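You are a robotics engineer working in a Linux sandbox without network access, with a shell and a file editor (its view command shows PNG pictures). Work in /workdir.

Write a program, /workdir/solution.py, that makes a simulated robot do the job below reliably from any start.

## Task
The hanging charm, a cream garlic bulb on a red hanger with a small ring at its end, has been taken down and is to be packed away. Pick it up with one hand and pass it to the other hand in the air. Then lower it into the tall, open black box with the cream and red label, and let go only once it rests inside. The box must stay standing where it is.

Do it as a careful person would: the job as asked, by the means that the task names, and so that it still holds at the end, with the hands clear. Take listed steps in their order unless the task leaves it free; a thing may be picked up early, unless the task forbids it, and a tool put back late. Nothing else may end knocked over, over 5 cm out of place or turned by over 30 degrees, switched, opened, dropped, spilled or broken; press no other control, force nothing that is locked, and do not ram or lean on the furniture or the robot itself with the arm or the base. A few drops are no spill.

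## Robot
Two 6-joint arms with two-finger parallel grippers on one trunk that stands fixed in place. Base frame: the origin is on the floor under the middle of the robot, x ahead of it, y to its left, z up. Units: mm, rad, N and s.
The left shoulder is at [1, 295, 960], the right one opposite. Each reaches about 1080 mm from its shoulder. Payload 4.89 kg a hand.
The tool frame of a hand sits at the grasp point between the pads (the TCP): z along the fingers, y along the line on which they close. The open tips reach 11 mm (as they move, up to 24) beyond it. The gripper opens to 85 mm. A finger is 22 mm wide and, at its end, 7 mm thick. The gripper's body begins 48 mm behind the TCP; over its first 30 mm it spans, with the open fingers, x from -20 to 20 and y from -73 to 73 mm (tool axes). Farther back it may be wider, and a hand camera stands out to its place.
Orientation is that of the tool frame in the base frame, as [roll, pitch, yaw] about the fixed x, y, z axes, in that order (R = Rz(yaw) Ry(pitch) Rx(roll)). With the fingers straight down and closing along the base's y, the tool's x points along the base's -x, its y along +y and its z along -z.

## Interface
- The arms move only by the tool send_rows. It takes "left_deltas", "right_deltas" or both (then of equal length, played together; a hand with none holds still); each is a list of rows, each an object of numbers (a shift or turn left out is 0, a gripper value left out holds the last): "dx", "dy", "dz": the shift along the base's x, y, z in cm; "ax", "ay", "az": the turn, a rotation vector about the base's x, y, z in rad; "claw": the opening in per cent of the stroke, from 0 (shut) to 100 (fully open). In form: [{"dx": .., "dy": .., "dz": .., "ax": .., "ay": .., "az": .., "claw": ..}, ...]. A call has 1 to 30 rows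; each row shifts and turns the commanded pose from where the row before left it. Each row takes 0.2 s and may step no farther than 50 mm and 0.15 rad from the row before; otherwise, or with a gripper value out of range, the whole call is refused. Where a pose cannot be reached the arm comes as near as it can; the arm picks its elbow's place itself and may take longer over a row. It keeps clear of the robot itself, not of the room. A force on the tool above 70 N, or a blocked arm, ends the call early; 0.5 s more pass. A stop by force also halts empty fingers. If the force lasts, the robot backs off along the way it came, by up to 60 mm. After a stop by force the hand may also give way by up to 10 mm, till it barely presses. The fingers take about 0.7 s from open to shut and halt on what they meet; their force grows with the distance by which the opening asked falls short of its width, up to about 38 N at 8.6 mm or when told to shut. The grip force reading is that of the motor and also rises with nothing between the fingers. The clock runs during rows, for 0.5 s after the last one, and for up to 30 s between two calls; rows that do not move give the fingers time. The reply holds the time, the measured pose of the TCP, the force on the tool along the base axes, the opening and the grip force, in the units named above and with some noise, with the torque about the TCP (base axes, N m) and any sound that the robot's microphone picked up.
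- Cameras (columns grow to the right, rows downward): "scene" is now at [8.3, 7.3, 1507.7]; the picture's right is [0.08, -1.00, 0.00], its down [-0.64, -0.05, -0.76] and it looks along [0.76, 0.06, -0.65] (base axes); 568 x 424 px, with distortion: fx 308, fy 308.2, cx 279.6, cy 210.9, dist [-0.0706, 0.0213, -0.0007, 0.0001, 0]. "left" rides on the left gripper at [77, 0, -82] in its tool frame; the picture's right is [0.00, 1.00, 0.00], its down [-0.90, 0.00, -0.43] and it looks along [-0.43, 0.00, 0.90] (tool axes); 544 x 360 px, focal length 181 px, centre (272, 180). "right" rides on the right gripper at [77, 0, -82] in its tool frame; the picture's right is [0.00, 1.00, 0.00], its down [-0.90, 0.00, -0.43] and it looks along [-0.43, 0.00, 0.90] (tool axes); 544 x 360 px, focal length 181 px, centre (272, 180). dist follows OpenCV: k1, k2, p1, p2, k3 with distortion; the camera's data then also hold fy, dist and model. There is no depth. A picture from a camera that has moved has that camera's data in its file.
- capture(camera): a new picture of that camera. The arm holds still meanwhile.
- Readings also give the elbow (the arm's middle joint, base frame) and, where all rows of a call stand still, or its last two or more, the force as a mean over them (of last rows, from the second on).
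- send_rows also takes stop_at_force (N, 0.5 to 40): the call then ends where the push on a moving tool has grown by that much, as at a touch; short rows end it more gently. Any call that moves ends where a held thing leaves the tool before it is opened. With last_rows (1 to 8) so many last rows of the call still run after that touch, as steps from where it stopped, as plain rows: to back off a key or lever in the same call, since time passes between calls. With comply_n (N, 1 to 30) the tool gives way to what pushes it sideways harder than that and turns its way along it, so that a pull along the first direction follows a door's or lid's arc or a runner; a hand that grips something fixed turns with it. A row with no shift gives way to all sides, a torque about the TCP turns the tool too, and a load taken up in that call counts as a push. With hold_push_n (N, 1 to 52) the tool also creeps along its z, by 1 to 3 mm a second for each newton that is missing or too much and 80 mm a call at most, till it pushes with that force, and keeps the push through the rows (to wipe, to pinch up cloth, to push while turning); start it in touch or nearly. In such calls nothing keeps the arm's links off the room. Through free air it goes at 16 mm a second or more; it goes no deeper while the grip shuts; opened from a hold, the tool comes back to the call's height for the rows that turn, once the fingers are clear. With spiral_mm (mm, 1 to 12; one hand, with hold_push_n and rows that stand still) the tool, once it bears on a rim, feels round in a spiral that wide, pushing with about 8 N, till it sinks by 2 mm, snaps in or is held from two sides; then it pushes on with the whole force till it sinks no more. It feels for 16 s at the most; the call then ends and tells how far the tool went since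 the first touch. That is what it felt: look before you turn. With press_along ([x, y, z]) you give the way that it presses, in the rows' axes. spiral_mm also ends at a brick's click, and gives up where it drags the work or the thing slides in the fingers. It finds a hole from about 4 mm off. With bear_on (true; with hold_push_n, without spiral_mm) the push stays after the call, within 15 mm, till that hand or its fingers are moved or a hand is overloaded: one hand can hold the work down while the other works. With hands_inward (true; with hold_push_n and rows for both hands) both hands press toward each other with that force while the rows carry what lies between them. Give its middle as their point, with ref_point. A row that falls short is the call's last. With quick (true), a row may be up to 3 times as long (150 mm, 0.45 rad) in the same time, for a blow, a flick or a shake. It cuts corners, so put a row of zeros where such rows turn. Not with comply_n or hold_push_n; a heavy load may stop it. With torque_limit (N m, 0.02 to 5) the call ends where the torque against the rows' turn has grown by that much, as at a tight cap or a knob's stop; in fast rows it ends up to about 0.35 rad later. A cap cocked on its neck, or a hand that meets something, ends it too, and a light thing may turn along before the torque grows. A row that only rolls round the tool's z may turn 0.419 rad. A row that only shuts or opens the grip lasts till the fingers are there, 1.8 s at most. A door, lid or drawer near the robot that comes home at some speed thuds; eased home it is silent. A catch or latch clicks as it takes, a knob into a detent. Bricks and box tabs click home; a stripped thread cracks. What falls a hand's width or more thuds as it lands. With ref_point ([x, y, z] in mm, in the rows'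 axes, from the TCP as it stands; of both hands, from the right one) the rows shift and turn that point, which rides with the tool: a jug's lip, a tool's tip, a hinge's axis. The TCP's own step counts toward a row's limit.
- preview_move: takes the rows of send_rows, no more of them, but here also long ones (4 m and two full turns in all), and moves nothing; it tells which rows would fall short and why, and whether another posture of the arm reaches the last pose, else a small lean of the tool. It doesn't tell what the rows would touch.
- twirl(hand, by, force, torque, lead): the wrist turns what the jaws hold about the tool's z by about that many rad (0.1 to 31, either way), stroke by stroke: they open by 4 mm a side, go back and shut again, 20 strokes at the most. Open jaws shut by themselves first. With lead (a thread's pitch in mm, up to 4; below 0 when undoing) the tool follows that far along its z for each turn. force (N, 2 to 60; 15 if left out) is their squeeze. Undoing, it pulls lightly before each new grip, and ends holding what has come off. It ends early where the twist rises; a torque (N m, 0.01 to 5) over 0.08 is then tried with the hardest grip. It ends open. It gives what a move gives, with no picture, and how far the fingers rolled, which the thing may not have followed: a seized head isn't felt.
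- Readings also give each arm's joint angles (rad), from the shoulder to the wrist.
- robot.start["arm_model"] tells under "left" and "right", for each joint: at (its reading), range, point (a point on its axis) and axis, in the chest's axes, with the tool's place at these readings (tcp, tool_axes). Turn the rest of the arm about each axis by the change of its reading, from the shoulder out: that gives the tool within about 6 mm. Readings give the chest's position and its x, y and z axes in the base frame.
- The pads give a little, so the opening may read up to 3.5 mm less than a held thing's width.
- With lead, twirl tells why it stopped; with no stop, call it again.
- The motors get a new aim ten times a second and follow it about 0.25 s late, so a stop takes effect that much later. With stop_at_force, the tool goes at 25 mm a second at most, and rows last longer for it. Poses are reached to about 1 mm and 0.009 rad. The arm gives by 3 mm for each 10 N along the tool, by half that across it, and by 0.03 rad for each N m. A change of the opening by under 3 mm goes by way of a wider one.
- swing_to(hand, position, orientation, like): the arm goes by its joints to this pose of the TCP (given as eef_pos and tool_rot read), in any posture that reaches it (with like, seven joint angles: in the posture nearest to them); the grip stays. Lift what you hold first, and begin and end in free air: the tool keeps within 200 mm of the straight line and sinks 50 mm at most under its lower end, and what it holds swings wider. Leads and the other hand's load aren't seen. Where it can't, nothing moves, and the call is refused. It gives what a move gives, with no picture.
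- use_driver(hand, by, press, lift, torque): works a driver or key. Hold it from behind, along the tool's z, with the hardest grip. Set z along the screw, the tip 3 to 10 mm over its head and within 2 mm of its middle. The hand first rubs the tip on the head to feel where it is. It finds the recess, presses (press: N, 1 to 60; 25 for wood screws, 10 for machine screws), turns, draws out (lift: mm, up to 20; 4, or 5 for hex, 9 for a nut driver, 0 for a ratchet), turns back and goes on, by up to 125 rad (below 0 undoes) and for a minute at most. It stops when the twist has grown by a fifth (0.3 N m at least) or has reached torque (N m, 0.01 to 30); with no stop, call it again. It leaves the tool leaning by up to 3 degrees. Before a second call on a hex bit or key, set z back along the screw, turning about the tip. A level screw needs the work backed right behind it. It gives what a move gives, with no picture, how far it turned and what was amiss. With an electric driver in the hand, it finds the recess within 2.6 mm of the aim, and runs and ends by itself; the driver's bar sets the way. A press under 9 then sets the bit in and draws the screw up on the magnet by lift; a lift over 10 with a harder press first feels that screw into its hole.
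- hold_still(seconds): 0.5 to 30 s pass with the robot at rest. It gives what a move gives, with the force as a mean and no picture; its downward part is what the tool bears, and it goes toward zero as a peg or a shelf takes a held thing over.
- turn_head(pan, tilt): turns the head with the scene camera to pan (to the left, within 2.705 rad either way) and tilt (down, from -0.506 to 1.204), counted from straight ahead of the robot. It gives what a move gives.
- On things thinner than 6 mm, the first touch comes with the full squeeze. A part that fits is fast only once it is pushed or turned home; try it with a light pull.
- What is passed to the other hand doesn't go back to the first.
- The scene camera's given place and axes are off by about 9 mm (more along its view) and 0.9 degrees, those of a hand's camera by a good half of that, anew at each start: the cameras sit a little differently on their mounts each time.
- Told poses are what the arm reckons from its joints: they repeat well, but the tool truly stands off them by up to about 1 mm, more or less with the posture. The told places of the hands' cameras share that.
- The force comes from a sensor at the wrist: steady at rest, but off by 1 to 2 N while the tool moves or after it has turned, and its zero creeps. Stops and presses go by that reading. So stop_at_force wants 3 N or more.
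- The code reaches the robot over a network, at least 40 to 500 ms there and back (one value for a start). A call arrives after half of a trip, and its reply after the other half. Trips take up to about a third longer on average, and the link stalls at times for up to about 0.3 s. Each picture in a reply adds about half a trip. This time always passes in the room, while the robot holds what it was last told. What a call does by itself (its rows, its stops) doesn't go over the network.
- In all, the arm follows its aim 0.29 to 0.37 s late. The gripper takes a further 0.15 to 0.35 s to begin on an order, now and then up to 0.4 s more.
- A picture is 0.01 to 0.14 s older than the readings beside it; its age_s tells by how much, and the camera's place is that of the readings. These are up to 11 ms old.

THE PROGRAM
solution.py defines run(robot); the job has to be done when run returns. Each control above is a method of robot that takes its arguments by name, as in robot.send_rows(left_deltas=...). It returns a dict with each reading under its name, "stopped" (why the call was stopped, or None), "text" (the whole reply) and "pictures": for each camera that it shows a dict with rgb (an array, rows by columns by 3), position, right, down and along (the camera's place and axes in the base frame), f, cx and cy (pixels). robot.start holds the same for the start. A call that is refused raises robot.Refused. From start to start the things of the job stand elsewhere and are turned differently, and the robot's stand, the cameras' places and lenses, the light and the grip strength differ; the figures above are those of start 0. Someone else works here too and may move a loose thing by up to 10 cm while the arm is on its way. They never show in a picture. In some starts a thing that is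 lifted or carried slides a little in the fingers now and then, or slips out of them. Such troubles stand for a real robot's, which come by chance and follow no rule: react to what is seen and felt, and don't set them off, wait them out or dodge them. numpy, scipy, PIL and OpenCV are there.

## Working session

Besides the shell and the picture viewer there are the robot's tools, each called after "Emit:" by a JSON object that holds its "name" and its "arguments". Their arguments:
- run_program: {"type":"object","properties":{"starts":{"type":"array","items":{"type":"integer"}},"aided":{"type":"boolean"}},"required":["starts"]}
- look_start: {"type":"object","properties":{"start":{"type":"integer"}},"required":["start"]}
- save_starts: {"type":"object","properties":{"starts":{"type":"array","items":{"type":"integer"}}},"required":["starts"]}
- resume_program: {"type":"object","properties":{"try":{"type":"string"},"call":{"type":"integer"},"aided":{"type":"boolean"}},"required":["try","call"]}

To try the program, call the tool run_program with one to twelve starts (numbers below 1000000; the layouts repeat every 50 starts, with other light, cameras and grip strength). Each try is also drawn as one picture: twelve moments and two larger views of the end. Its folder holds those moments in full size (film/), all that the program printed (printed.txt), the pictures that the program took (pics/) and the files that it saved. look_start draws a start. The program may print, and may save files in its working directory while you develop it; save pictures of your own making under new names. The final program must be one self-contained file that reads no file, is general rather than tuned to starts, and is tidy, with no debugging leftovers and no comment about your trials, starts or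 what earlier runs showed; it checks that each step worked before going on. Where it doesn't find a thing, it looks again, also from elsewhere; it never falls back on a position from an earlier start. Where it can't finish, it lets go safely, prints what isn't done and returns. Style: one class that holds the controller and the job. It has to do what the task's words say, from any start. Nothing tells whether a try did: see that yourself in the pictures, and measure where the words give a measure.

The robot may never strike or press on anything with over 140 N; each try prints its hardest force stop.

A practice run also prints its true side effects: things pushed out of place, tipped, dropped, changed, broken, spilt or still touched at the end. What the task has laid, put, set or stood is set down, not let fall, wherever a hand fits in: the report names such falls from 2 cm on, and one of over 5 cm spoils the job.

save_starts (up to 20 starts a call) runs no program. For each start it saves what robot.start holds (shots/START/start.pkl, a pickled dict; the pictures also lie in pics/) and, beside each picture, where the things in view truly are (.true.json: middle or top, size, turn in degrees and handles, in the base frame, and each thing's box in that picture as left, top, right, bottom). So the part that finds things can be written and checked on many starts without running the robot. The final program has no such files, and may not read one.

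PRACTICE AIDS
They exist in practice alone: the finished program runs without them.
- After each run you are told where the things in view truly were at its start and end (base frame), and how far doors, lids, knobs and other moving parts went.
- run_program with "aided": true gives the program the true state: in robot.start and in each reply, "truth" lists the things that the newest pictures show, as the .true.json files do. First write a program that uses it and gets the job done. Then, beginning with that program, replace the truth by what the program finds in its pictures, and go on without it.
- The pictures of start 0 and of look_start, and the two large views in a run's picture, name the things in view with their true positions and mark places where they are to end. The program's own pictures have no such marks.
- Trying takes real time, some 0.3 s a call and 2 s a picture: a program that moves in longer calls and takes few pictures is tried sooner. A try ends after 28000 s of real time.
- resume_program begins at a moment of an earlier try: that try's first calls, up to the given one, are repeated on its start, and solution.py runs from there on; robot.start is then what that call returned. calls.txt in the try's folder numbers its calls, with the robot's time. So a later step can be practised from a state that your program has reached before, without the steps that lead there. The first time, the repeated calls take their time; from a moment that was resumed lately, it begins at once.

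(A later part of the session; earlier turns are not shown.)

```bash
cd /workdir/dev && wc -l *.py build.sh && cat build.sh ed.py && cat p0_head.py p1_cam.py
```

```text
   36 base.py
   62 dbg.py
   17 ed.py
   39 kin.py
   27 lib.py
   13 mont.py
  177 p0_head.py
  157 p1_cam.py
  183 p2_find.py
  143 p3_move.py
  157 p4_plan.py
  141 p5_job.py
   16 reach.py
   19 t1.py
   14 t2.py
   12 t3.py
   10 t4.py
    8 t5.py
   18 t6.py
   11 t7.py
   18 vis.py
  478 whole.py
    4 build.sh
 1760 total
#!/bin/bash
cd /workdir/dev
if [ "$1" = final ]; then cat p[0-9]_*.py | grep -v '#D$' > ../solution.py; else cat p[0-9]_*.py dbg.py $1 > ../solution.py; fi
python3 -m py_compile ../solution.py && wc -l ../solution.py
import re,glob
def put(new):
    """replace method by name in the part files"""
    new=new.strip('\n')+'\n\n'
    name=re.search(r'def (\w+)',new).group(1)
    for f in sorted(glob.glob('/workdir/dev/p[0-9]_*.py')):
        s=open(f).read()
        m=re.search(r'^(    @staticmethod\n)?    def '+name+r'\(.*?(?=^    (@|def |# --)|^\S|\Z)',s,re.S|re.M)
        if m: open(f,'w').write(s[:m.start()]+new+s[m.end():]); return
    raise KeyError(name)
def sub(a,b):
    n=0
    for f in sorted(glob.glob('/workdir/dev/p[0-9]_*.py')):
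        s=open(f).read(); n+=s.count(a)
    assert n==1,(n,a)
    for f in sorted(glob.glob('/workdir/dev/p[0-9]_*.py')):
        s=open(f).read(); open(f,'w').write(s.replace(a,b))
"""Pick up the garlic charm, pass it to the other hand and stand it in the black box.

Lengths are in mm and angles in rad. A tool pose is (position, rotation matrix) in the base
frame. A charm pose is (foot of the bulb, unit axis toward the ring). A box pose is (x, y, yaw).
"""
from itertools import combinations, product

import cv2
import numpy as np
from scipy.optimize import least_squares
from scipy.spatial import ConvexHull
from scipy.spatial.transform import Rotation, Slerp


class CharmPacker:
    """Controller and job. A step that cannot be done raises RuntimeError."""

    HANDS = ("left", "right")
    OTHER = {"left": "right", "right": "left"}
    SIDE = {"left": 1.0, "right": -1.0}
    UP = np.array([0.0, 0.0, 1.0])
    STROKE = 85.0
    FAR = 5000.0

    # The charm, along its axis from the foot of the bulb.
    BULB_AT, BULB_RADIUS = 17.0, 22.0
    RED_FROM, KNOT_TO, RED_TO = 41.0, 88.0, 120.0
    STEM_AT, RING_AT = 104.0, 131.0
    # How it is held: the place beyond the TCP, and the openings that tell of a good grip.
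    STEM_DEPTH = 15.0
    BULB_WIDTHS, STEM_WIDTHS = (36.0, 50.0), (3.0, 10.0)
    RELEASE = 13.0  # by how much the fingers open inside the box
    # The box.
    BOX_HALF = np.array([42.5, 45.0])
    BOX_HEIGHT, BOX_WALL = 125.0, 4.5
    ENTRY = 148.0  # how far above its place in the box the charm is lined up
    # The part of the room that the arms can work in: x from, x to, y from, y to.
    AREA = (560.0, 1160.0, -660.0, 660.0)
    # Left-hand poses that overlook it: x, y, height over the counter, azimuth, lean, yaw.
    LOOKOUTS = ((720, 170, 340, 0.0, 0.18, 0.0), (780, 260, 250, -1.05, 0.6, 1.2),
                (800, 150, 240, -0.18, 0.8, 2.45), (760, 420, 300, 0.0, 0.35, 0.0),
                (900, 200, 260, -0.3, 0.9, 1.3))

    def __init__(self, robot):
        self.robot = robot
        self.state = robot.start
        self.arms = {hand: self.read_arm(hand) for hand in self.HANDS}
        self.mounts = {hand: np.zeros(6) for hand in self.HANDS}
        self.random = np.random.default_rng(0)
        self.top = None  # height of the counter
        self.bare = None  # points at which the bare counter was seen
        self.box = None
        self.charm = None  # its pose while no hand holds it
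        self.held = None  # (hand, foot, axis), the last two in that hand's tool frame
        self.taker = None  # the hand that the charm has been passed to

    # ------------------------------------------------------------------ geometry

    @staticmethod
    def unit(v):
        return v / np.maximum(np.linalg.norm(v, axis=-1, keepdims=True), 1e-9)

    @staticmethod
    def turn(axis, angle):
        """Rotation matrices about unit axes."""
        return Rotation.from_rotvec(np.asarray(angle, float)[..., None] * axis).as_matrix()

    @staticmethod
    def apply(rot, v):
        return np.einsum("...ij,...j->...i", rot, v)

    @staticmethod
    def heading(azimuth, rise=0.0):
        azimuth, rise = np.broadcast_arrays(azimuth, rise)
        return np.stack([np.cos(azimuth) * np.cos(rise), np.sin(azimuth) * np.cos(rise),
                         np.sin(rise)], -1)

    @staticmethod
    def choices(*ranges):
        """All combinations of the given values, as one flat array for each range."""
        return [a.ravel() for a in np.meshgrid(*ranges, indexing="ij")]

    def attitude(self, azimuth, lean, yaw):
        """Fingers down, turned by yaw, then leant so that they point toward azimuth."""
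        tip = self.turn(self.heading(azimuth - np.pi / 2), lean)
        return tip @ self.turn(self.UP, yaw) @ np.diag([-1.0, 1.0, -1.0])

    def hand_parts(self, width):
        """The hand as convex groups of balls (x, y, z, radius) in its tool frame, pads first."""
        y = width / 2 + 7.5
        z = np.sqrt(57.5 ** 2 - (y - 13.2) ** 2) - 77.5
        swing = 0.67 - 0.8 * width / self.STROKE
        knuckle = (30.6 + 31.8 * np.cos(swing), 31.8 * np.sin(swing) - 83.5)
        links = [((y - 3.8, z + 10), (y - 3.8, z + 41.5), 3.7, 8.3),
                 ((y, z), (y, z + 19), 7.0, 5.0),
                 ((y, z), (y + 18, z - 6.5), 6.0, 9.0),
                 ((y, z), (13.2, -77.5), 6.5, 14.5),
                 ((y + 18, z - 6.5), knuckle, 6.5, 9.0)]
        parts = [np.array([(x, side * b, c, radius) for b, c in np.linspace(start, end, 5)
                           for x in (-half, 0, half)])
                 for start, end, radius, half in links for side in (-1, 1)]
        palm = [(0, b, -72 - abs(b) / 4, 23) for b in (-40, -15, 15, 40)]
        wrist = [(0, 0, c, 45) for c in range(-125, -270, -35)]
        plug = [(-42, b, c, 18) for b in (-12, 12) for c in (-94, -112)]
        camera = [(83, 0, -97, 22), (54, 0, -112, 14)]
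        return parts + [np.array(part, float) for part in (palm, wrist, plug, camera)]

    def box_corners(self, box):
        """The four lower corners, then the four upper ones; box may be a stack of poses."""
        signs = np.array([(1, 1), (-1, 1), (-1, -1), (1, -1)] * 2)
        local = np.c_[signs * self.BOX_HALF, self.top + np.repeat([0, self.BOX_HEIGHT], 4)]
        rot = self.turn(self.UP, box[..., 2])
        return self.apply(rot[..., None, :, :], local) + (box * [1, 1, 0])[..., None, :]

    # ------------------------------------------------------------------ arms

    def pose(self, hand):
        rot = Rotation.from_euler("xyz", self.state[hand + "_tool_rot"]).as_matrix()
        return np.array(self.state[hand + "_eef_pos"], float), rot

    def width(self, hand):
        return float(np.clip(self.state[hand + "_width"], 0, self.STROKE))

    def read_arm(self, hand):
        """The arm's axes, points on them and tool pose in the base frame, all joints at zero."""
        model = self.state["arm_model"][hand]
        chest, origin = np.array(self.state["chest axes"]), np.array(self.state["chest position"])
        real = np.linalg.norm(model["axis"], axis=1) > 0.5
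        arm = {"axes": self.unit(np.array(model["axis"])[real] @ chest),
               "points": np.array(model["point"])[real] @ chest + origin,
               "tcp": model["tcp"] @ chest + origin,
               "rot": (model["tool_axes"] @ chest).T}
        arm = self.forward(arm, -np.array(model["at"])[real])
        return dict(arm, limits=np.array(model["range"])[real])

    def forward(self, arm, angles):
        """The arm after each joint has turned by its angle."""
        rot, shift, axes, points = np.eye(3), np.zeros(3), [], []
        for axis, point, angle in zip(arm["axes"], arm["points"], angles):
            axes.append(rot @ axis)
            points.append(rot @ point + shift)
            step = self.turn(axis, angle)
            rot, shift = rot @ step, shift + rot @ (point - step @ point)
        return {"axes": np.array(axes), "points": np.array(points),
                "tcp": rot @ arm["tcp"] + shift, "rot": rot @ arm["rot"]}

    def inverse(self, hand, pos, rot):
        """Elbow-up joint angles for a stack of poses, and where the forearm ends."""
        axes, points, tcp = (self.arms[hand][key] for key in ("axes", "points", "tcp"))
        side, fingers = self.SIDE[hand], rot[..., 2]
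        upper, fore = np.diff(points[1:4, 2])
        offset, link = abs(points[4, 1] - points[0, 1]), points[5, 0] - points[4, 0]
        wrist = pos - abs(tcp[1] - points[4, 1]) * fingers - points[0]
        spread = np.maximum(np.hypot(wrist[..., 0], wrist[..., 1]), offset)
        bearing = np.arctan2(wrist[..., 1], wrist[..., 0]) + side * np.arcsin(offset / spread)
        ahead, inward = self.heading(bearing), self.heading(bearing - side * np.pi / 2)
        fifth = self.unit(side * np.cross(inward, fingers))
        end = wrist - link * fifth - offset * inward
        out, high = np.sum(end * ahead, -1), end[..., 2]
        bend = (out ** 2 + high ** 2 - upper ** 2 - fore ** 2) / (2 * upper * fore)
        elbow = np.arccos(np.clip(bend, -1, 1))
        shoulder = np.arctan2(out, high) - np.arctan2(fore * np.sin(elbow),
                                                      upper + fore * np.cos(elbow))
        pitch = np.arctan2(fifth[..., 2], np.sum(fifth * ahead, -1))
        sweep = np.arccos(np.clip(np.sum(inward * fingers, -1), -1, 1))
        roll = np.arctan2(-side * np.sum(fifth * rot[..., 1], -1), -np.sum(fifth * rot[..., 0], -1))
        angles = np.stack([-side * bearing, shoulder, elbow, shoulder + elbow + pitch, sweep, roll], -1)
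        return angles, points[0] + np.stack([end, end + offset * inward], -2)

    def slack(self, hand, pos, rot):
        """How far (rad) poses are from a stretched arm, a folded wrist or a joint's end."""
        angles = self.inverse(hand, pos, rot)[0]
        low, high = self.arms[hand]["limits"].T
        ends = np.minimum(angles - low, high - angles).min(-1)
        wrist = np.minimum(angles[..., 4], np.pi - angles[..., 4])
        return np.minimum.reduce([2 * (ends - 0.04), angles[..., 2] - 0.18, wrist - 0.25])

    # ------------------------------------------------------------------ cameras

    def look(self, *hands):
        """New pictures from the cameras of these hands (of both, if none is named)."""
        return [self.make_view(hand, self.robot.capture(camera=hand)["pictures"][hand])
                for hand in hands or self.HANDS]

    def make_view(self, hand, picture):
        """A picture with its camera and the poses of both hands."""
        view = {"hand": hand, "rgb": np.asarray(picture["rgb"], np.float32), "f": picture["f"],
                "centre": np.array([picture["cx"], picture["cy"]]) - 0.5,
                "place": np.array(picture["position"], float),
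                "axes": np.array([picture[key] for key in ("right", "down", "along")], float).T,
                "hands": {h: (*self.pose(h), self.width(h)) for h in self.HANDS}}
        if self.bare is None:
            self.mask_hands(view, 14)
        else:
            self.develop(view)
        return view

    def develop(self, view):
        """Add maps of lightness and redness, both measured against the counter's colour."""
        self.mask_hands(view, 3)
        pixels = self.project(view, self.bare[None])
        colours = self.sample(view["rgb"], pixels)[self.sample(view["free"], pixels) > 0.99]
        counter = (colours if len(colours) > 30 else view["rgb"][view["free"] > 0])
        view["tone"] = view["rgb"] / np.maximum(np.median(counter, 0), 10)
        red, green, blue = cv2.split(view["tone"])
        view["light"] = np.clip(np.maximum(1.25 * red - 0.25 * blue, 0.5 * red), 0, 0.8)
        view["red"] = np.clip(((red - green) / (red + 0.15) - 0.08) / 0.32, 0, 1)

    def eye(self, view):
        """Place and axes of a view's camera, corrected for how it sits on its mount."""
        mount = self.mounts[view["hand"]]
        return (view["place"] + view["axes"] @ mount[:3],
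                view["axes"] @ Rotation.from_rotvec(mount[3:]).as_matrix())

    def project(self, view, points):
        place, axes = self.eye(view)
        local = (points - place) @ axes
        return view["centre"] + view["f"] * local[..., :2] / np.maximum(local[..., 2:], 2.0)

    def rays(self, view, pixels):
        flat = (pixels - view["centre"]) / view["f"]
        return self.unit(np.concatenate([flat, np.ones_like(flat[..., :1])], -1) @ self.eye(view)[1].T)

    def ground(self, view, pixels, height):
        """Where the rays through these pixels meet a level plane."""
        place, rays = self.eye(view)[0], self.rays(view, pixels)
        return place + rays * (height - place[2]) / np.minimum(rays[..., 2:], -1e-3)

    @staticmethod
    def sample(image, pixels):
        """Image values at a two-dimensional array of pixels; zero outside the picture."""
        return cv2.remap(image, np.clip(pixels, -9, 9999).astype(np.float32), None, cv2.INTER_LINEAR)

    def depth_map(self, view, solids):
        """How far each pixel can see, past convex solids that are given by their corners."""
        place, axes = self.eye(view)
        depth = np.full(view["rgb"].shape[:2], self.FAR, np.float32)
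        ranges = [np.linalg.norm(corners.mean(0) - place) for corners in solids]
        for k in np.argsort(ranges)[::-1]:
            corners = solids[k][(solids[k] - place) @ axes[:, 2] > 8]
            if len(corners) > 2:
                hull = cv2.convexHull(np.round(self.project(view, corners)).astype(np.int32))
                cv2.fillConvexPoly(depth, hull, float(ranges[k]))
        return depth

    def mask_hands(self, view, margin):
        """Note in a view how far off the hands are, and which pixels show neither."""
        cube, solids = 0.8 * np.array(list(product((-1, 1), repeat=3))), []
        for hand, (pos, rot, width) in view["hands"].items():
            parts = self.hand_parts(width)
            for part in parts[:-3] if hand == view["hand"] else parts:
                corners = part[:, None, :3] + part[:, None, 3:] * cube
                solids.append(corners.reshape(-1, 3) @ rot.T + pos)
        view["depth"] = self.depth_map(view, solids)
        view["free"] = cv2.erode(np.float32(view["depth"] == self.FAR), None, iterations=margin)

    def plane(self, height, cell):
        """A level grid of points over the work area."""
        x, y = np.meshgrid(np.arange(*self.AREA[:2], cell), np.arange(*self.AREA[2:], cell),
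                           indexing="ij")
        return np.stack([x, y, np.full_like(x, height)], -1)

    def speckle(self, view, grid):
        """The counter's grain as seen from above, at unit contrast, and where it is valid."""
        pixels = self.project(view, grid)
        steep = self.unit(self.eye(view)[0] - grid)[..., 2] > 0.45
        valid = cv2.erode((steep & (self.sample(view["free"], pixels) > 0.99)).astype(np.float32), None)
        grey = self.sample(view["rgb"].mean(2), pixels)
        grain = cv2.GaussianBlur(grey, None, 1.0) - cv2.GaussianBlur(grey, None, 3.0)
        return valid * grain / np.sqrt(cv2.GaussianBlur(grain ** 2, None, 4.0) + 4), valid

    def find_counter(self, views):
        """The height at which most features of two views lie, or None."""
        sift = cv2.SIFT_create(contrastThreshold=0.02)
        (keys_a, a), (keys_b, b) = (
            sift.detectAndCompute(v["rgb"].mean(2).astype(np.uint8), v["free"].astype(np.uint8))
            for v in views)
        if min(len(keys_a), len(keys_b)) < 2:
            return None
        pairs = np.array([(keys_a[best.queryIdx].pt, keys_b[best.trainIdx].pt)
                          for best, second in cv2.BFMatcher().knnMatch(a, b, 2)
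                          if best.distance < 0.85 * second.distance]).reshape(-1, 2, 2)
        heights = np.arange(600.0, 1150.0, 4.0)
        first, second = (self.ground(view, pairs[:, k], heights[:, None, None])
                         for k, view in enumerate(views))
        votes = np.sum(np.linalg.norm(first - second, axis=-1) < 25, 1)
        return heights[votes > 0.8 * votes.max()].mean() if votes.max() >= 12 else None

    def match_grain(self, views, search):
        """Pixels that show the same spots of the counter, for each pair of views."""
        cell, half = 2.0, 14
        grid, reach = self.plane(self.top, cell), half + int(search / cell)
        maps, matches = [self.speckle(view, grid) for view in views], []
        spots = list(product(*(range(reach, n - reach - 1, 20) for n in grid.shape[:2])))
        for (one, (a, valid_a)), (two, (b, valid_b)) in combinations(zip(views, maps), 2):
            pairs = []
            for i, j in spots:
                patch = np.s_[i - half:i + half + 1, j - half:j + half + 1]
                if min(valid_a[patch].mean(), valid_b[patch].mean()) < 0.95:
                    continue
                around = b[i - reach:i + reach + 1, j - reach:j + reach + 1]
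                fit = cv2.matchTemplate(around, a[patch], cv2.TM_CCORR_NORMED)
                u, v = np.unravel_index(fit.argmax(), fit.shape)
                if fit[u, v] > 0.7 and min(u, v) > 0 and max(u, v) < len(fit) - 1:
                    before, after = fit[[u - 1, u], [v, v - 1]], fit[[u + 1, u], [v, v + 1]]
                    shift = (u, v) + 0.5 * (after - before) / (2 * fit[u, v] - before - after + 1e-6)
                    pairs.append((grid[i, j], grid[i, j] + np.r_[cell * (shift - reach + half), 0]))
            if len(pairs) > 3:
                first, second = np.swapaxes(pairs, 0, 1)
                matches.append((one, self.project(one, first), two, self.project(two, second)))
        return matches

    def calibrate(self, views):
        """Fit the camera mounts and the counter's height so that all views of it agree."""
        def misfit(x):
            self.mounts, self.top = {"left": x[:6], "right": x[6:12]}, x[12]
            gaps = [self.ground(a, p, self.top) - self.ground(b, q, self.top) for a, p, b, q in matches]
            gaps = np.concatenate(gaps)[:, :2]
            gaps /= (1 + np.sum(gaps ** 2, 1, keepdims=True)) ** 0.25
            return np.r_[gaps.ravel(), x[:12] / spread]

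        spread = np.tile([4.0, 4.0, 8.0, 0.007, 0.007, 0.007], 2)
        for search in (32, 8):
            matches = self.match_grain(views, search)
            if sum(len(match[1]) for match in matches) < 40:
                raise RuntimeError("the counter could not be measured")
            start = np.r_[self.mounts["left"], self.mounts["right"], self.top]
            misfit(least_squares(misfit, start, x_scale=np.r_[spread, 3.0], max_nfev=20).x)
        first = np.concatenate([self.ground(a, p, self.top) for a, p, _, _ in matches])
        second = np.concatenate([self.ground(b, q, self.top) for _, _, b, q in matches])
        self.bare = first[np.linalg.norm(first - second, axis=1) < 1.5]
        for view in views:
            self.develop(view)
```

```bash
cd /workdir/dev && cat p2_find.py p3_move.py
```

```text
    # ------------------------------------------------------------------ finding things

    def climb(self, score, seeds, step, rounds=12):
        """The best-scoring parameters near some seeds, by sampling round the best so far."""
        crowd = np.atleast_2d(seeds)
        for k in range(rounds):
            best = crowd[np.argsort(-score(crowd))[:16]]
            noise = self.random.normal(size=(160, crowd.shape[1])) * step * 0.75 ** k
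            one, two, three = best[self.random.integers(len(best), size=(3, 160))]
            crowd = np.r_[best, one + 0.5 * (two - three) + noise]
        scores = score(crowd)
        return crowd[scores.argmax()], scores.max()

    @staticmethod
    def peaks(response, grid, count, radius):
        """The grid points of the highest separate peaks of a map."""
        tops = response >= cv2.dilate(response, None, iterations=radius)
        return grid[tops][np.argsort(-response[tops])[:count]]

    def box_edges(self, view, boxes, gap):
        """Contrast across the outline of each box pose, and the share of that outline in view."""
        ring, nxt = np.arange(4), np.roll(np.arange(4), -1)
        corners = self.box_corners(boxes)
        walls = (corners[:, ring] + corners[:, nxt]) / 2
        facing = np.sum((self.eye(view)[0] - walls) * (walls - walls.mean(1, keepdims=True)), -1) > 0
        rim = ~facing if self.eye(view)[0][2] > self.top + self.BOX_HEIGHT else facing
        outline = np.concatenate([facing, rim, facing != np.roll(facing, 1, 1)], 1)
        ends = corners[:, np.r_[ring, ring + 4, ring]], corners[:, np.r_[nxt, nxt + 4, ring + 4]]
        pixels = self.project(view, np.linspace(*ends, 10, axis=2)[:, :, 1:-1])
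        normal = self.unit(np.gradient(pixels, axis=2))[..., ::-1] * [1, -1]
        outward = pixels - self.project(view, corners.mean(1))[:, None, None]
        normal *= np.sign(np.sum(normal * outward, -1, keepdims=True))
        pixels, normal = pixels.reshape(len(boxes), -1, 2), normal.reshape(len(boxes), -1, 2)
        pixels -= 1.2 * normal  # blur eats into a dark shape
        outer, inner = pixels + gap * normal, pixels - gap * normal
        seen = np.minimum(self.sample(view["free"], outer), self.sample(view["free"], inner)) > 0.99
        weight = seen * np.repeat(outline / (8 * outline.sum(1, keepdims=True)), 8, 1)
        light = cv2.GaussianBlur(view["light"], None, 0.55 * gap)
        outer, inner = self.sample(light, outer), self.sample(light, inner)
        return np.sum(weight * (outer - inner), 1), weight.sum(1)

    def fit_box(self, views, near):
        """The box pose near a spot that fits the views best, with its score; None if none fits."""
        def contrast(gap):
            return lambda boxes: sum(self.box_edges(view, boxes, gap)[0] for view in views)

        shifts = np.arange(-24, 25, 8.0)
        seeds = np.stack(self.choices(near[0] + shifts, near[1] + shifts, np.arange(0, 1.5, 0.2)), -1)
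        box = self.climb(contrast(4.0), seeds, [4, 4, 0.1], 4)[0]
        fits = [self.climb(contrast(1.5), box + [0, 0, yaw], [1.5, 1.5, 0.03], 7)
                for yaw in (0, np.pi / 2)]
        box, score = max(fits, key=lambda fit: fit[1])
        total, seen = np.sum([self.box_edges(view, box[None], 3.0) for view in views], 0)[:, 0]
        self.dbg = total / max(seen, 1e-3), seen  #D
        return (box, score) if seen > 0.6 and total > 0.25 * seen else None

    def find_box(self, views):
        """The pose of the tall dark thing with the box's outline, or None."""
        layers = []
        for height in (15, 50, 85, 115):
            grid, light, seen = self.plane(self.top + height, 5.0), 0.3, 0.5
            for view in views:
                pixels = self.project(view, grid)
                light = light + self.sample(view["light"] * view["free"], pixels)
                seen = seen + self.sample(view["free"], pixels)
            layers.append(light / seen)
        light = np.max(layers, 0)
        response = cv2.blur(light, (33, 33)) - 1.5 * cv2.blur(light, (15, 15))
        spots = list(self.peaks(response, grid, 3, 10)) + ([] if self.box is None else [self.box])
        fits = [self.fit_box(views, spot) for spot in spots]
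        return max(filter(None, fits), key=lambda fit: fit[1], default=(None,))[0]

    def hanger_probes(self):
        """Points (along, across) just inside and just outside the red hanger's outline."""
        along = np.linspace(self.RED_FROM + 3, self.RED_TO - 2, 18)
        radius = np.interp(along, [self.RED_FROM, 56, 80, self.KNOT_TO + 1], [4, 8, 8, 3])
        inside = [(s, k * (r - 1.5)) for s, r in zip(along, radius) for k in (-1, 0, 1)]
        outside = [(s, k * (r + 2.5)) for s, r in zip(along, radius) for k in (-1, 1)]
        ends = self.RED_FROM - 6, self.RED_FROM - 3, self.RED_TO + 2, self.RED_TO + 5
        return np.array(inside), np.array(outside + list(product(ends, (-1.5, 0, 1.5))))

    def charm_evidence(self, view, depth, foot, axis):
        """For charm poses: how well the hanger fits, how well the bulb does, the share in view."""
        place = self.eye(view)[0]

        def probe(image, points):
            pixels = self.project(view, points)
            seen = self.sample(depth, pixels) > np.linalg.norm(points - place, axis=-1)
            return self.sample(image, pixels), seen

        foot, axis = foot[:, None], axis[:, None]
        middle = foot + self.BULB_AT * axis
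        sight = self.unit(middle - place)
        across = self.unit(np.cross(axis, sight))
        (inner, seen), (outer, clear) = (probe(view["red"], foot + p[:, :1] * axis + p[:, 1:] * across)
                                         for p in self.hanger_probes())
        hanger = np.mean((inner - 0.2) * seen, 1) - 0.8 * np.mean(outer * clear, 1)

        angle = np.linspace(0.9, 2 * np.pi - 0.9, 26)[:, None]
        normal = np.cos(angle) * np.cross(sight, across) + np.sin(angle) * across
        polar = np.sum(normal * axis, -1, keepdims=True) * axis
        edge = self.BULB_RADIUS ** 2 * (normal - polar) + self.BULB_AT ** 2 * polar
        edge = middle + edge / np.sqrt(np.sum(edge * normal, -1, keepdims=True))
        gap = 0.7 + np.linalg.norm(middle - place, axis=-1, keepdims=True) / view["f"]
        (outer, clear), (inner, _), (core, _) = (probe(view["tone"], edge + k * gap * normal)
                                                 for k in (1, -1, -3))
        step = np.abs(outer - inner).mean(-1) - np.abs(inner - core).mean(-1)
        bulb = np.mean(np.tanh(4 * step) * clear * (core[..., 1] > 0.4), 1)
        return hanger, bulb, seen.mean(1)

    def fit_charm(self, views, feet, axes, penalty):
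        """The charm pose that fits the views best, starting from some guesses, with its score."""
        def decode(x):
            axis = self.unit(x[..., 3:] - x[..., :3])
            return (x[..., :3] + x[..., 3:]) / 2 - 60 * axis, axis

        def evidence(x):
            return np.sum([self.charm_evidence(v, d, *decode(x)) for v, d in zip(views, depths)], 0)

        def score(x):
            hanger, bulb, _ = evidence(x)
            stretch = np.linalg.norm(x[:, 3:] - x[:, :3], axis=1) - 80
            return hanger + 0.7 * bulb - penalty(*decode(x)) - (stretch / 100) ** 2

        solids = [] if self.box is None else [self.box_corners(self.box)]
        depths = [np.minimum(view["depth"], self.depth_map(view, solids)) for view in views]
        best, total = self.climb(score, np.c_[feet + 20 * axes, feet + 100 * axes], 3.0, 14)
        hanger, bulb, seen = evidence(best[None])[:, 0]
        self.dbg = hanger / max(seen, 1e-3), bulb / max(seen, 1e-3), seen, total  #D
        return (decode(best), total) if seen > 0.35 and hanger > 0.15 * seen else None

    def fit_lying(self, views, near):
        """The charm on the counter with its knot near a spot, with its score, or None."""
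        def penalty(foot, axis):
            bulb = foot[:, 2] + self.BULB_AT * axis[:, 2] - self.top
            return ((bulb - self.BULB_RADIUS + 0.5) / 8) ** 2 + ((axis[:, 2] + 0.13) / 0.3) ** 2

        x, y, azimuth = self.choices(*[np.arange(-12, 13, 6.0)] * 2, np.arange(0, 2 * np.pi, 0.17))
        axes = self.heading(azimuth, -0.13)
        knots = np.c_[near[0] + x, near[1] + y, np.full_like(x, self.top + 15)]
        return self.fit_charm(views, knots - 66 * axes, axes, penalty)

    def find_charm(self, views):
        """The pose of the charm anywhere on the counter, or None."""
        grid, red, seen = self.plane(self.top + 15, 3.0), 0.0, 0.5
        for view in views:
            free, pixels = view["free"], self.project(view, grid)
            if self.box is not None:
                free = free * (self.depth_map(view, [self.box_corners(self.box)]) == self.FAR)
            steep = self.unit(self.eye(view)[0] - grid)[..., 2] > 0.35
            red = red + steep * self.sample(view["red"] * free, pixels)
            seen = seen + steep * self.sample(free, pixels)
        response = cv2.GaussianBlur(red / seen, None, 3) - 2 * cv2.GaussianBlur(red / seen, None, 12)
        fits = [self.fit_lying(views, spot) for spot in self.peaks(response, grid, 3, 15)]
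        return max(filter(None, fits), key=lambda fit: fit[1], default=(None,))[0]

    def track_box(self, views):
        """Bring the box's pose up to date; False if the views do not show it."""
        box = self.find_box(views)
        if box is not None:
            self.box = box
        return box is not None

    def track_held(self, views):
        """Bring the charm's pose in the hand up to date; False if the views do not show it."""
        hand, old_foot, old_axis = self.held
        pos, rot = self.pose(hand)
        grip_at = self.BULB_AT if self.width(hand) > 28 else self.STEM_AT
        grip = old_foot + grip_at * old_axis

        def penalty(foot, axis):
            point = (foot + grip_at * axis - pos) @ rot
            change = np.linalg.norm(point - grip, axis=1) + 60 * np.linalg.norm(axis @ rot - old_axis, axis=1)
            return (point[:, 1] / 10) ** 2 + 0.03 * np.log1p(change / 5)

        x, z, angle = self.choices(*[np.arange(-24, 25, 6.0)] * 2, np.arange(-1.5, 1.51, 0.1))
        axes = self.turn(np.array([0.0, 1.0, 0.0]), angle) @ old_axis
        feet = grip + np.c_[x, np.zeros_like(x), z] - grip_at * axes
        fit = self.fit_charm(views, feet @ rot.T + pos, axes @ rot.T, penalty)
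        if fit is not None:
            self.take(hand, *fit[0])
        return fit is not None

    # ------------------------------------------------------------------ clearance

    def hand_balls(self, hand, pos, rot, width):
        """Balls that cover the hand and the end of its arm, for a stack of poses."""
        balls = np.concatenate(self.hand_parts(width))
        centres = np.concatenate([balls[:, :3] @ np.swapaxes(rot, -1, -2) + pos[..., None, :],
                                  self.inverse(hand, pos, rot)[1]], -2)
        return centres, np.r_[balls[:, 3], 55, 50]

    def charm_balls(self, foot, axis):
        along = np.array([20, 52, 66, 80, 95, 105, 115, self.RING_AT])
        return (foot[..., None, :] + along[:, None] * axis[..., None, :],
                np.array([23, 9, 10, 10, 4, 4, 4, 11]))

    def above_counter(self, centres, radii):
        return np.min(centres[..., 2] - radii, -1) - (self.top or 0)

    def off_box(self, centres, radii, hollow=False):
        """The gap between balls and the box: to its walls if hollow, else to all of it."""
        if self.box is None:
            return np.full(centres.shape[:-2], self.FAR)
        out = np.abs(self.in_box_axes(centres)) - self.BOX_HALF
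        flat = np.linalg.norm(np.maximum(out, 0), axis=-1) + np.minimum(out.max(-1), 0)
        if hollow:
            flat = np.maximum(flat, -flat - self.BOX_WALL)
        high = centres[..., 2] - self.top - self.BOX_HEIGHT
        gap = np.hypot(np.maximum(flat, 0), np.maximum(high, 0)) + np.minimum(np.maximum(flat, high), 0)
        return np.min(gap - radii, -1)

    def in_box_axes(self, points):
        return (points[..., :2] - self.box[:2]) @ self.turn(self.UP, self.box[2])[:2, :2]

    @staticmethod
    def apart(one, two):
        """The gap between two sets of balls."""
        gaps = np.linalg.norm(one[0][..., :, None, :] - two[0][..., None, :, :], axis=-1)
        return np.min(gaps - one[1][:, None] - two[1], (-2, -1))

    # ------------------------------------------------------------------ moving

    def leg(self, hand, start, goal, share):
        """Poses at these shares of a straight way, rolling the way round that the wrist allows."""
        (from_pos, from_rot), (to_pos, to_rot) = start, goal
        swing = np.cross(from_rot[:, 2], to_rot[:, 2])
        swung = self.turn(self.unit(swing), share * np.arctan2(
            np.linalg.norm(swing), from_rot[:, 2] @ to_rot[:, 2])) @ from_rot
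        rest = swung[-1].T @ to_rot
        roll = np.arctan2(rest[1, 0], rest[0, 0])
        pos = from_pos + share[:, None] * (to_pos - from_pos)
        rot = swung @ self.turn(self.UP, share * roll)
        if np.abs(np.diff(self.inverse(hand, pos, rot)[0][:, 5])).max() > np.pi:
            rot = swung @ self.turn(self.UP, share * (roll - np.copysign(2 * np.pi, roll)))
        return pos, rot

    def way_margins(self, paths, widths):
        """What a pair of paths keeps in hand along the way; all is well above zero."""
        balls = {hand: self.hand_balls(hand, *paths[hand], widths[hand]) for hand in self.HANDS}
        margins = [self.apart(*balls.values()) - 25]
        for hand in self.HANDS:
            margins += [100 * (self.slack(hand, *paths[hand]) + 0.03),
                        self.above_counter(*balls[hand]) - 50, self.off_box(*balls[hand]) - 25]
        if self.held:
            hand, foot, axis = self.held
            pos, rot = paths[hand]
            charm = self.charm_balls(pos + rot @ foot, rot @ axis)
            margins += [self.above_counter(*charm) - 40, self.off_box(*charm) - 20,
                        self.apart(charm, balls[self.OTHER[hand]]) - 20]
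        return np.array(margins)

    def travel(self, goals, widths=None):
        """Take hands to their goals through free air, by a detour if the straight way is not clear."""
        widths = widths or {}
        widest = {hand: max(self.width(hand), widths.get(hand, 0)) for hand in self.HANDS}
        share = np.linspace(0, 1, 49)
        hump = np.sin(np.pi / 2 * np.minimum(4 * np.minimum(share, 1 - share), 1))[:, None]
        detours = [(0, 0, 0), (0, 0, 40), (-50, 0, 0), (-50, 0, 80), (-60, 80, 30),
                   (-120, 0, 140), (-140, 140, 80)]
        for picks in sorted(product(range(len(detours)), repeat=len(goals)), key=sum):
            paths = {hand: self.leg(hand, self.pose(hand), self.pose(hand), share) for hand in self.HANDS}
            for (hand, goal), pick in zip(goals.items(), picks):
                pos, rot = self.leg(hand, self.pose(hand), goal,
                                    np.clip(1.4 * share - 0.2, 0, 1) if any(picks) else share)
                paths[hand] = pos + hump * detours[pick] * [1, self.SIDE[hand], 1], rot
            margins = self.way_margins(paths, widest)
            if np.all(margins.min(1) > np.minimum(margins[:, [0, -1]].min(1), 0) - 3):
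                if any(picks): print("detour", picks)  #D
                if self.play({hand: paths[hand] for hand in goals}, 28 if self.held else 44, widths):
                    raise RuntimeError(f"a move was stopped: {self.state['stopped']}")
                return
        raise RuntimeError("no clear way for the hands")

    def slide(self, hand, pos, rot, stride, touch=None):
        """Move one hand in a straight line; True if it was stopped, as by a touch of that force."""
        path = self.leg(hand, self.pose(hand), (pos, rot), np.linspace(0, 1, 9))
        return self.play({hand: path}, stride, {}, touch)

    def play(self, paths, stride, widths, touch=None):
        """Send paths as rows of at most stride mm, and let the arms settle; True if stopped."""
        turns = {hand: Rotation.from_matrix(rot) for hand, (_, rot) in paths.items()}
        lengths = np.max([np.maximum(np.linalg.norm(np.diff(pos, axis=0), axis=1),
                                     320 * (turns[hand][1:] * turns[hand][:-1].inv()).magnitude())
                          for hand, (pos, _) in paths.items()], 0)
        marks = np.r_[0, np.cumsum(lengths + 1e-6)]
        ramp = [] if touch else [0.25, 0.6]
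        steps = ramp + [1.0] * max(int(np.ceil(marks[-1] / stride - 2 * sum(ramp))), 1) + ramp[::-1]
        stations = np.minimum(np.r_[0, np.cumsum(steps)] / sum(steps), 1) * marks[-1]
        rows = {}
        for hand, (pos, _) in paths.items():
            places = np.stack([np.interp(stations, marks, column) for column in pos.T], -1)
            rots = Slerp(marks, turns[hand])(stations)
            deltas = np.c_[np.diff(places, axis=0) / 10, (rots[1:] * rots[:-1].inv()).as_rotvec()]
            rows[hand] = [dict(zip(("dx", "dy", "dz", "ax", "ay", "az"), row)) for row in deltas.tolist()]
            rows[hand] += [{}, {}]
            if hand in widths:
                rows[hand][0]["claw"] = 100 * widths[hand] / self.STROKE
        options = {"stop_at_force": touch} if touch else {}
        for k in range(0, len(steps) + 1, 30):
            self.state = self.robot.send_rows(
                **{hand + "_deltas": part[k:k + 30] for hand, part in rows.items()}, **options)
            self.check_grip()
            if self.state["stopped"]:
                return True
        return False

    def set_fingers(self, hand, width):
        rows = [{"claw": 100 * min(width / self.STROKE, 1)}, {}, {}]
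        self.state = self.robot.send_rows(**{hand + "_deltas": rows})

    def take(self, hand, foot, axis):
        """Note that this hand holds the charm, which now has this pose."""
        pos, rot = self.pose(hand)
        self.held, self.charm = (hand, (foot - pos) @ rot, axis @ rot), None

    def held_charm(self):
        hand, foot, axis = self.held
        pos, rot = self.pose(hand)
        return pos + rot @ foot, rot @ axis

    def check_grip(self):
        if self.held and self.width(self.held[0]) < self.STEM_WIDTHS[0] - 0.5:
            self.held = None
            raise RuntimeError("the charm slipped out of the fingers")
```

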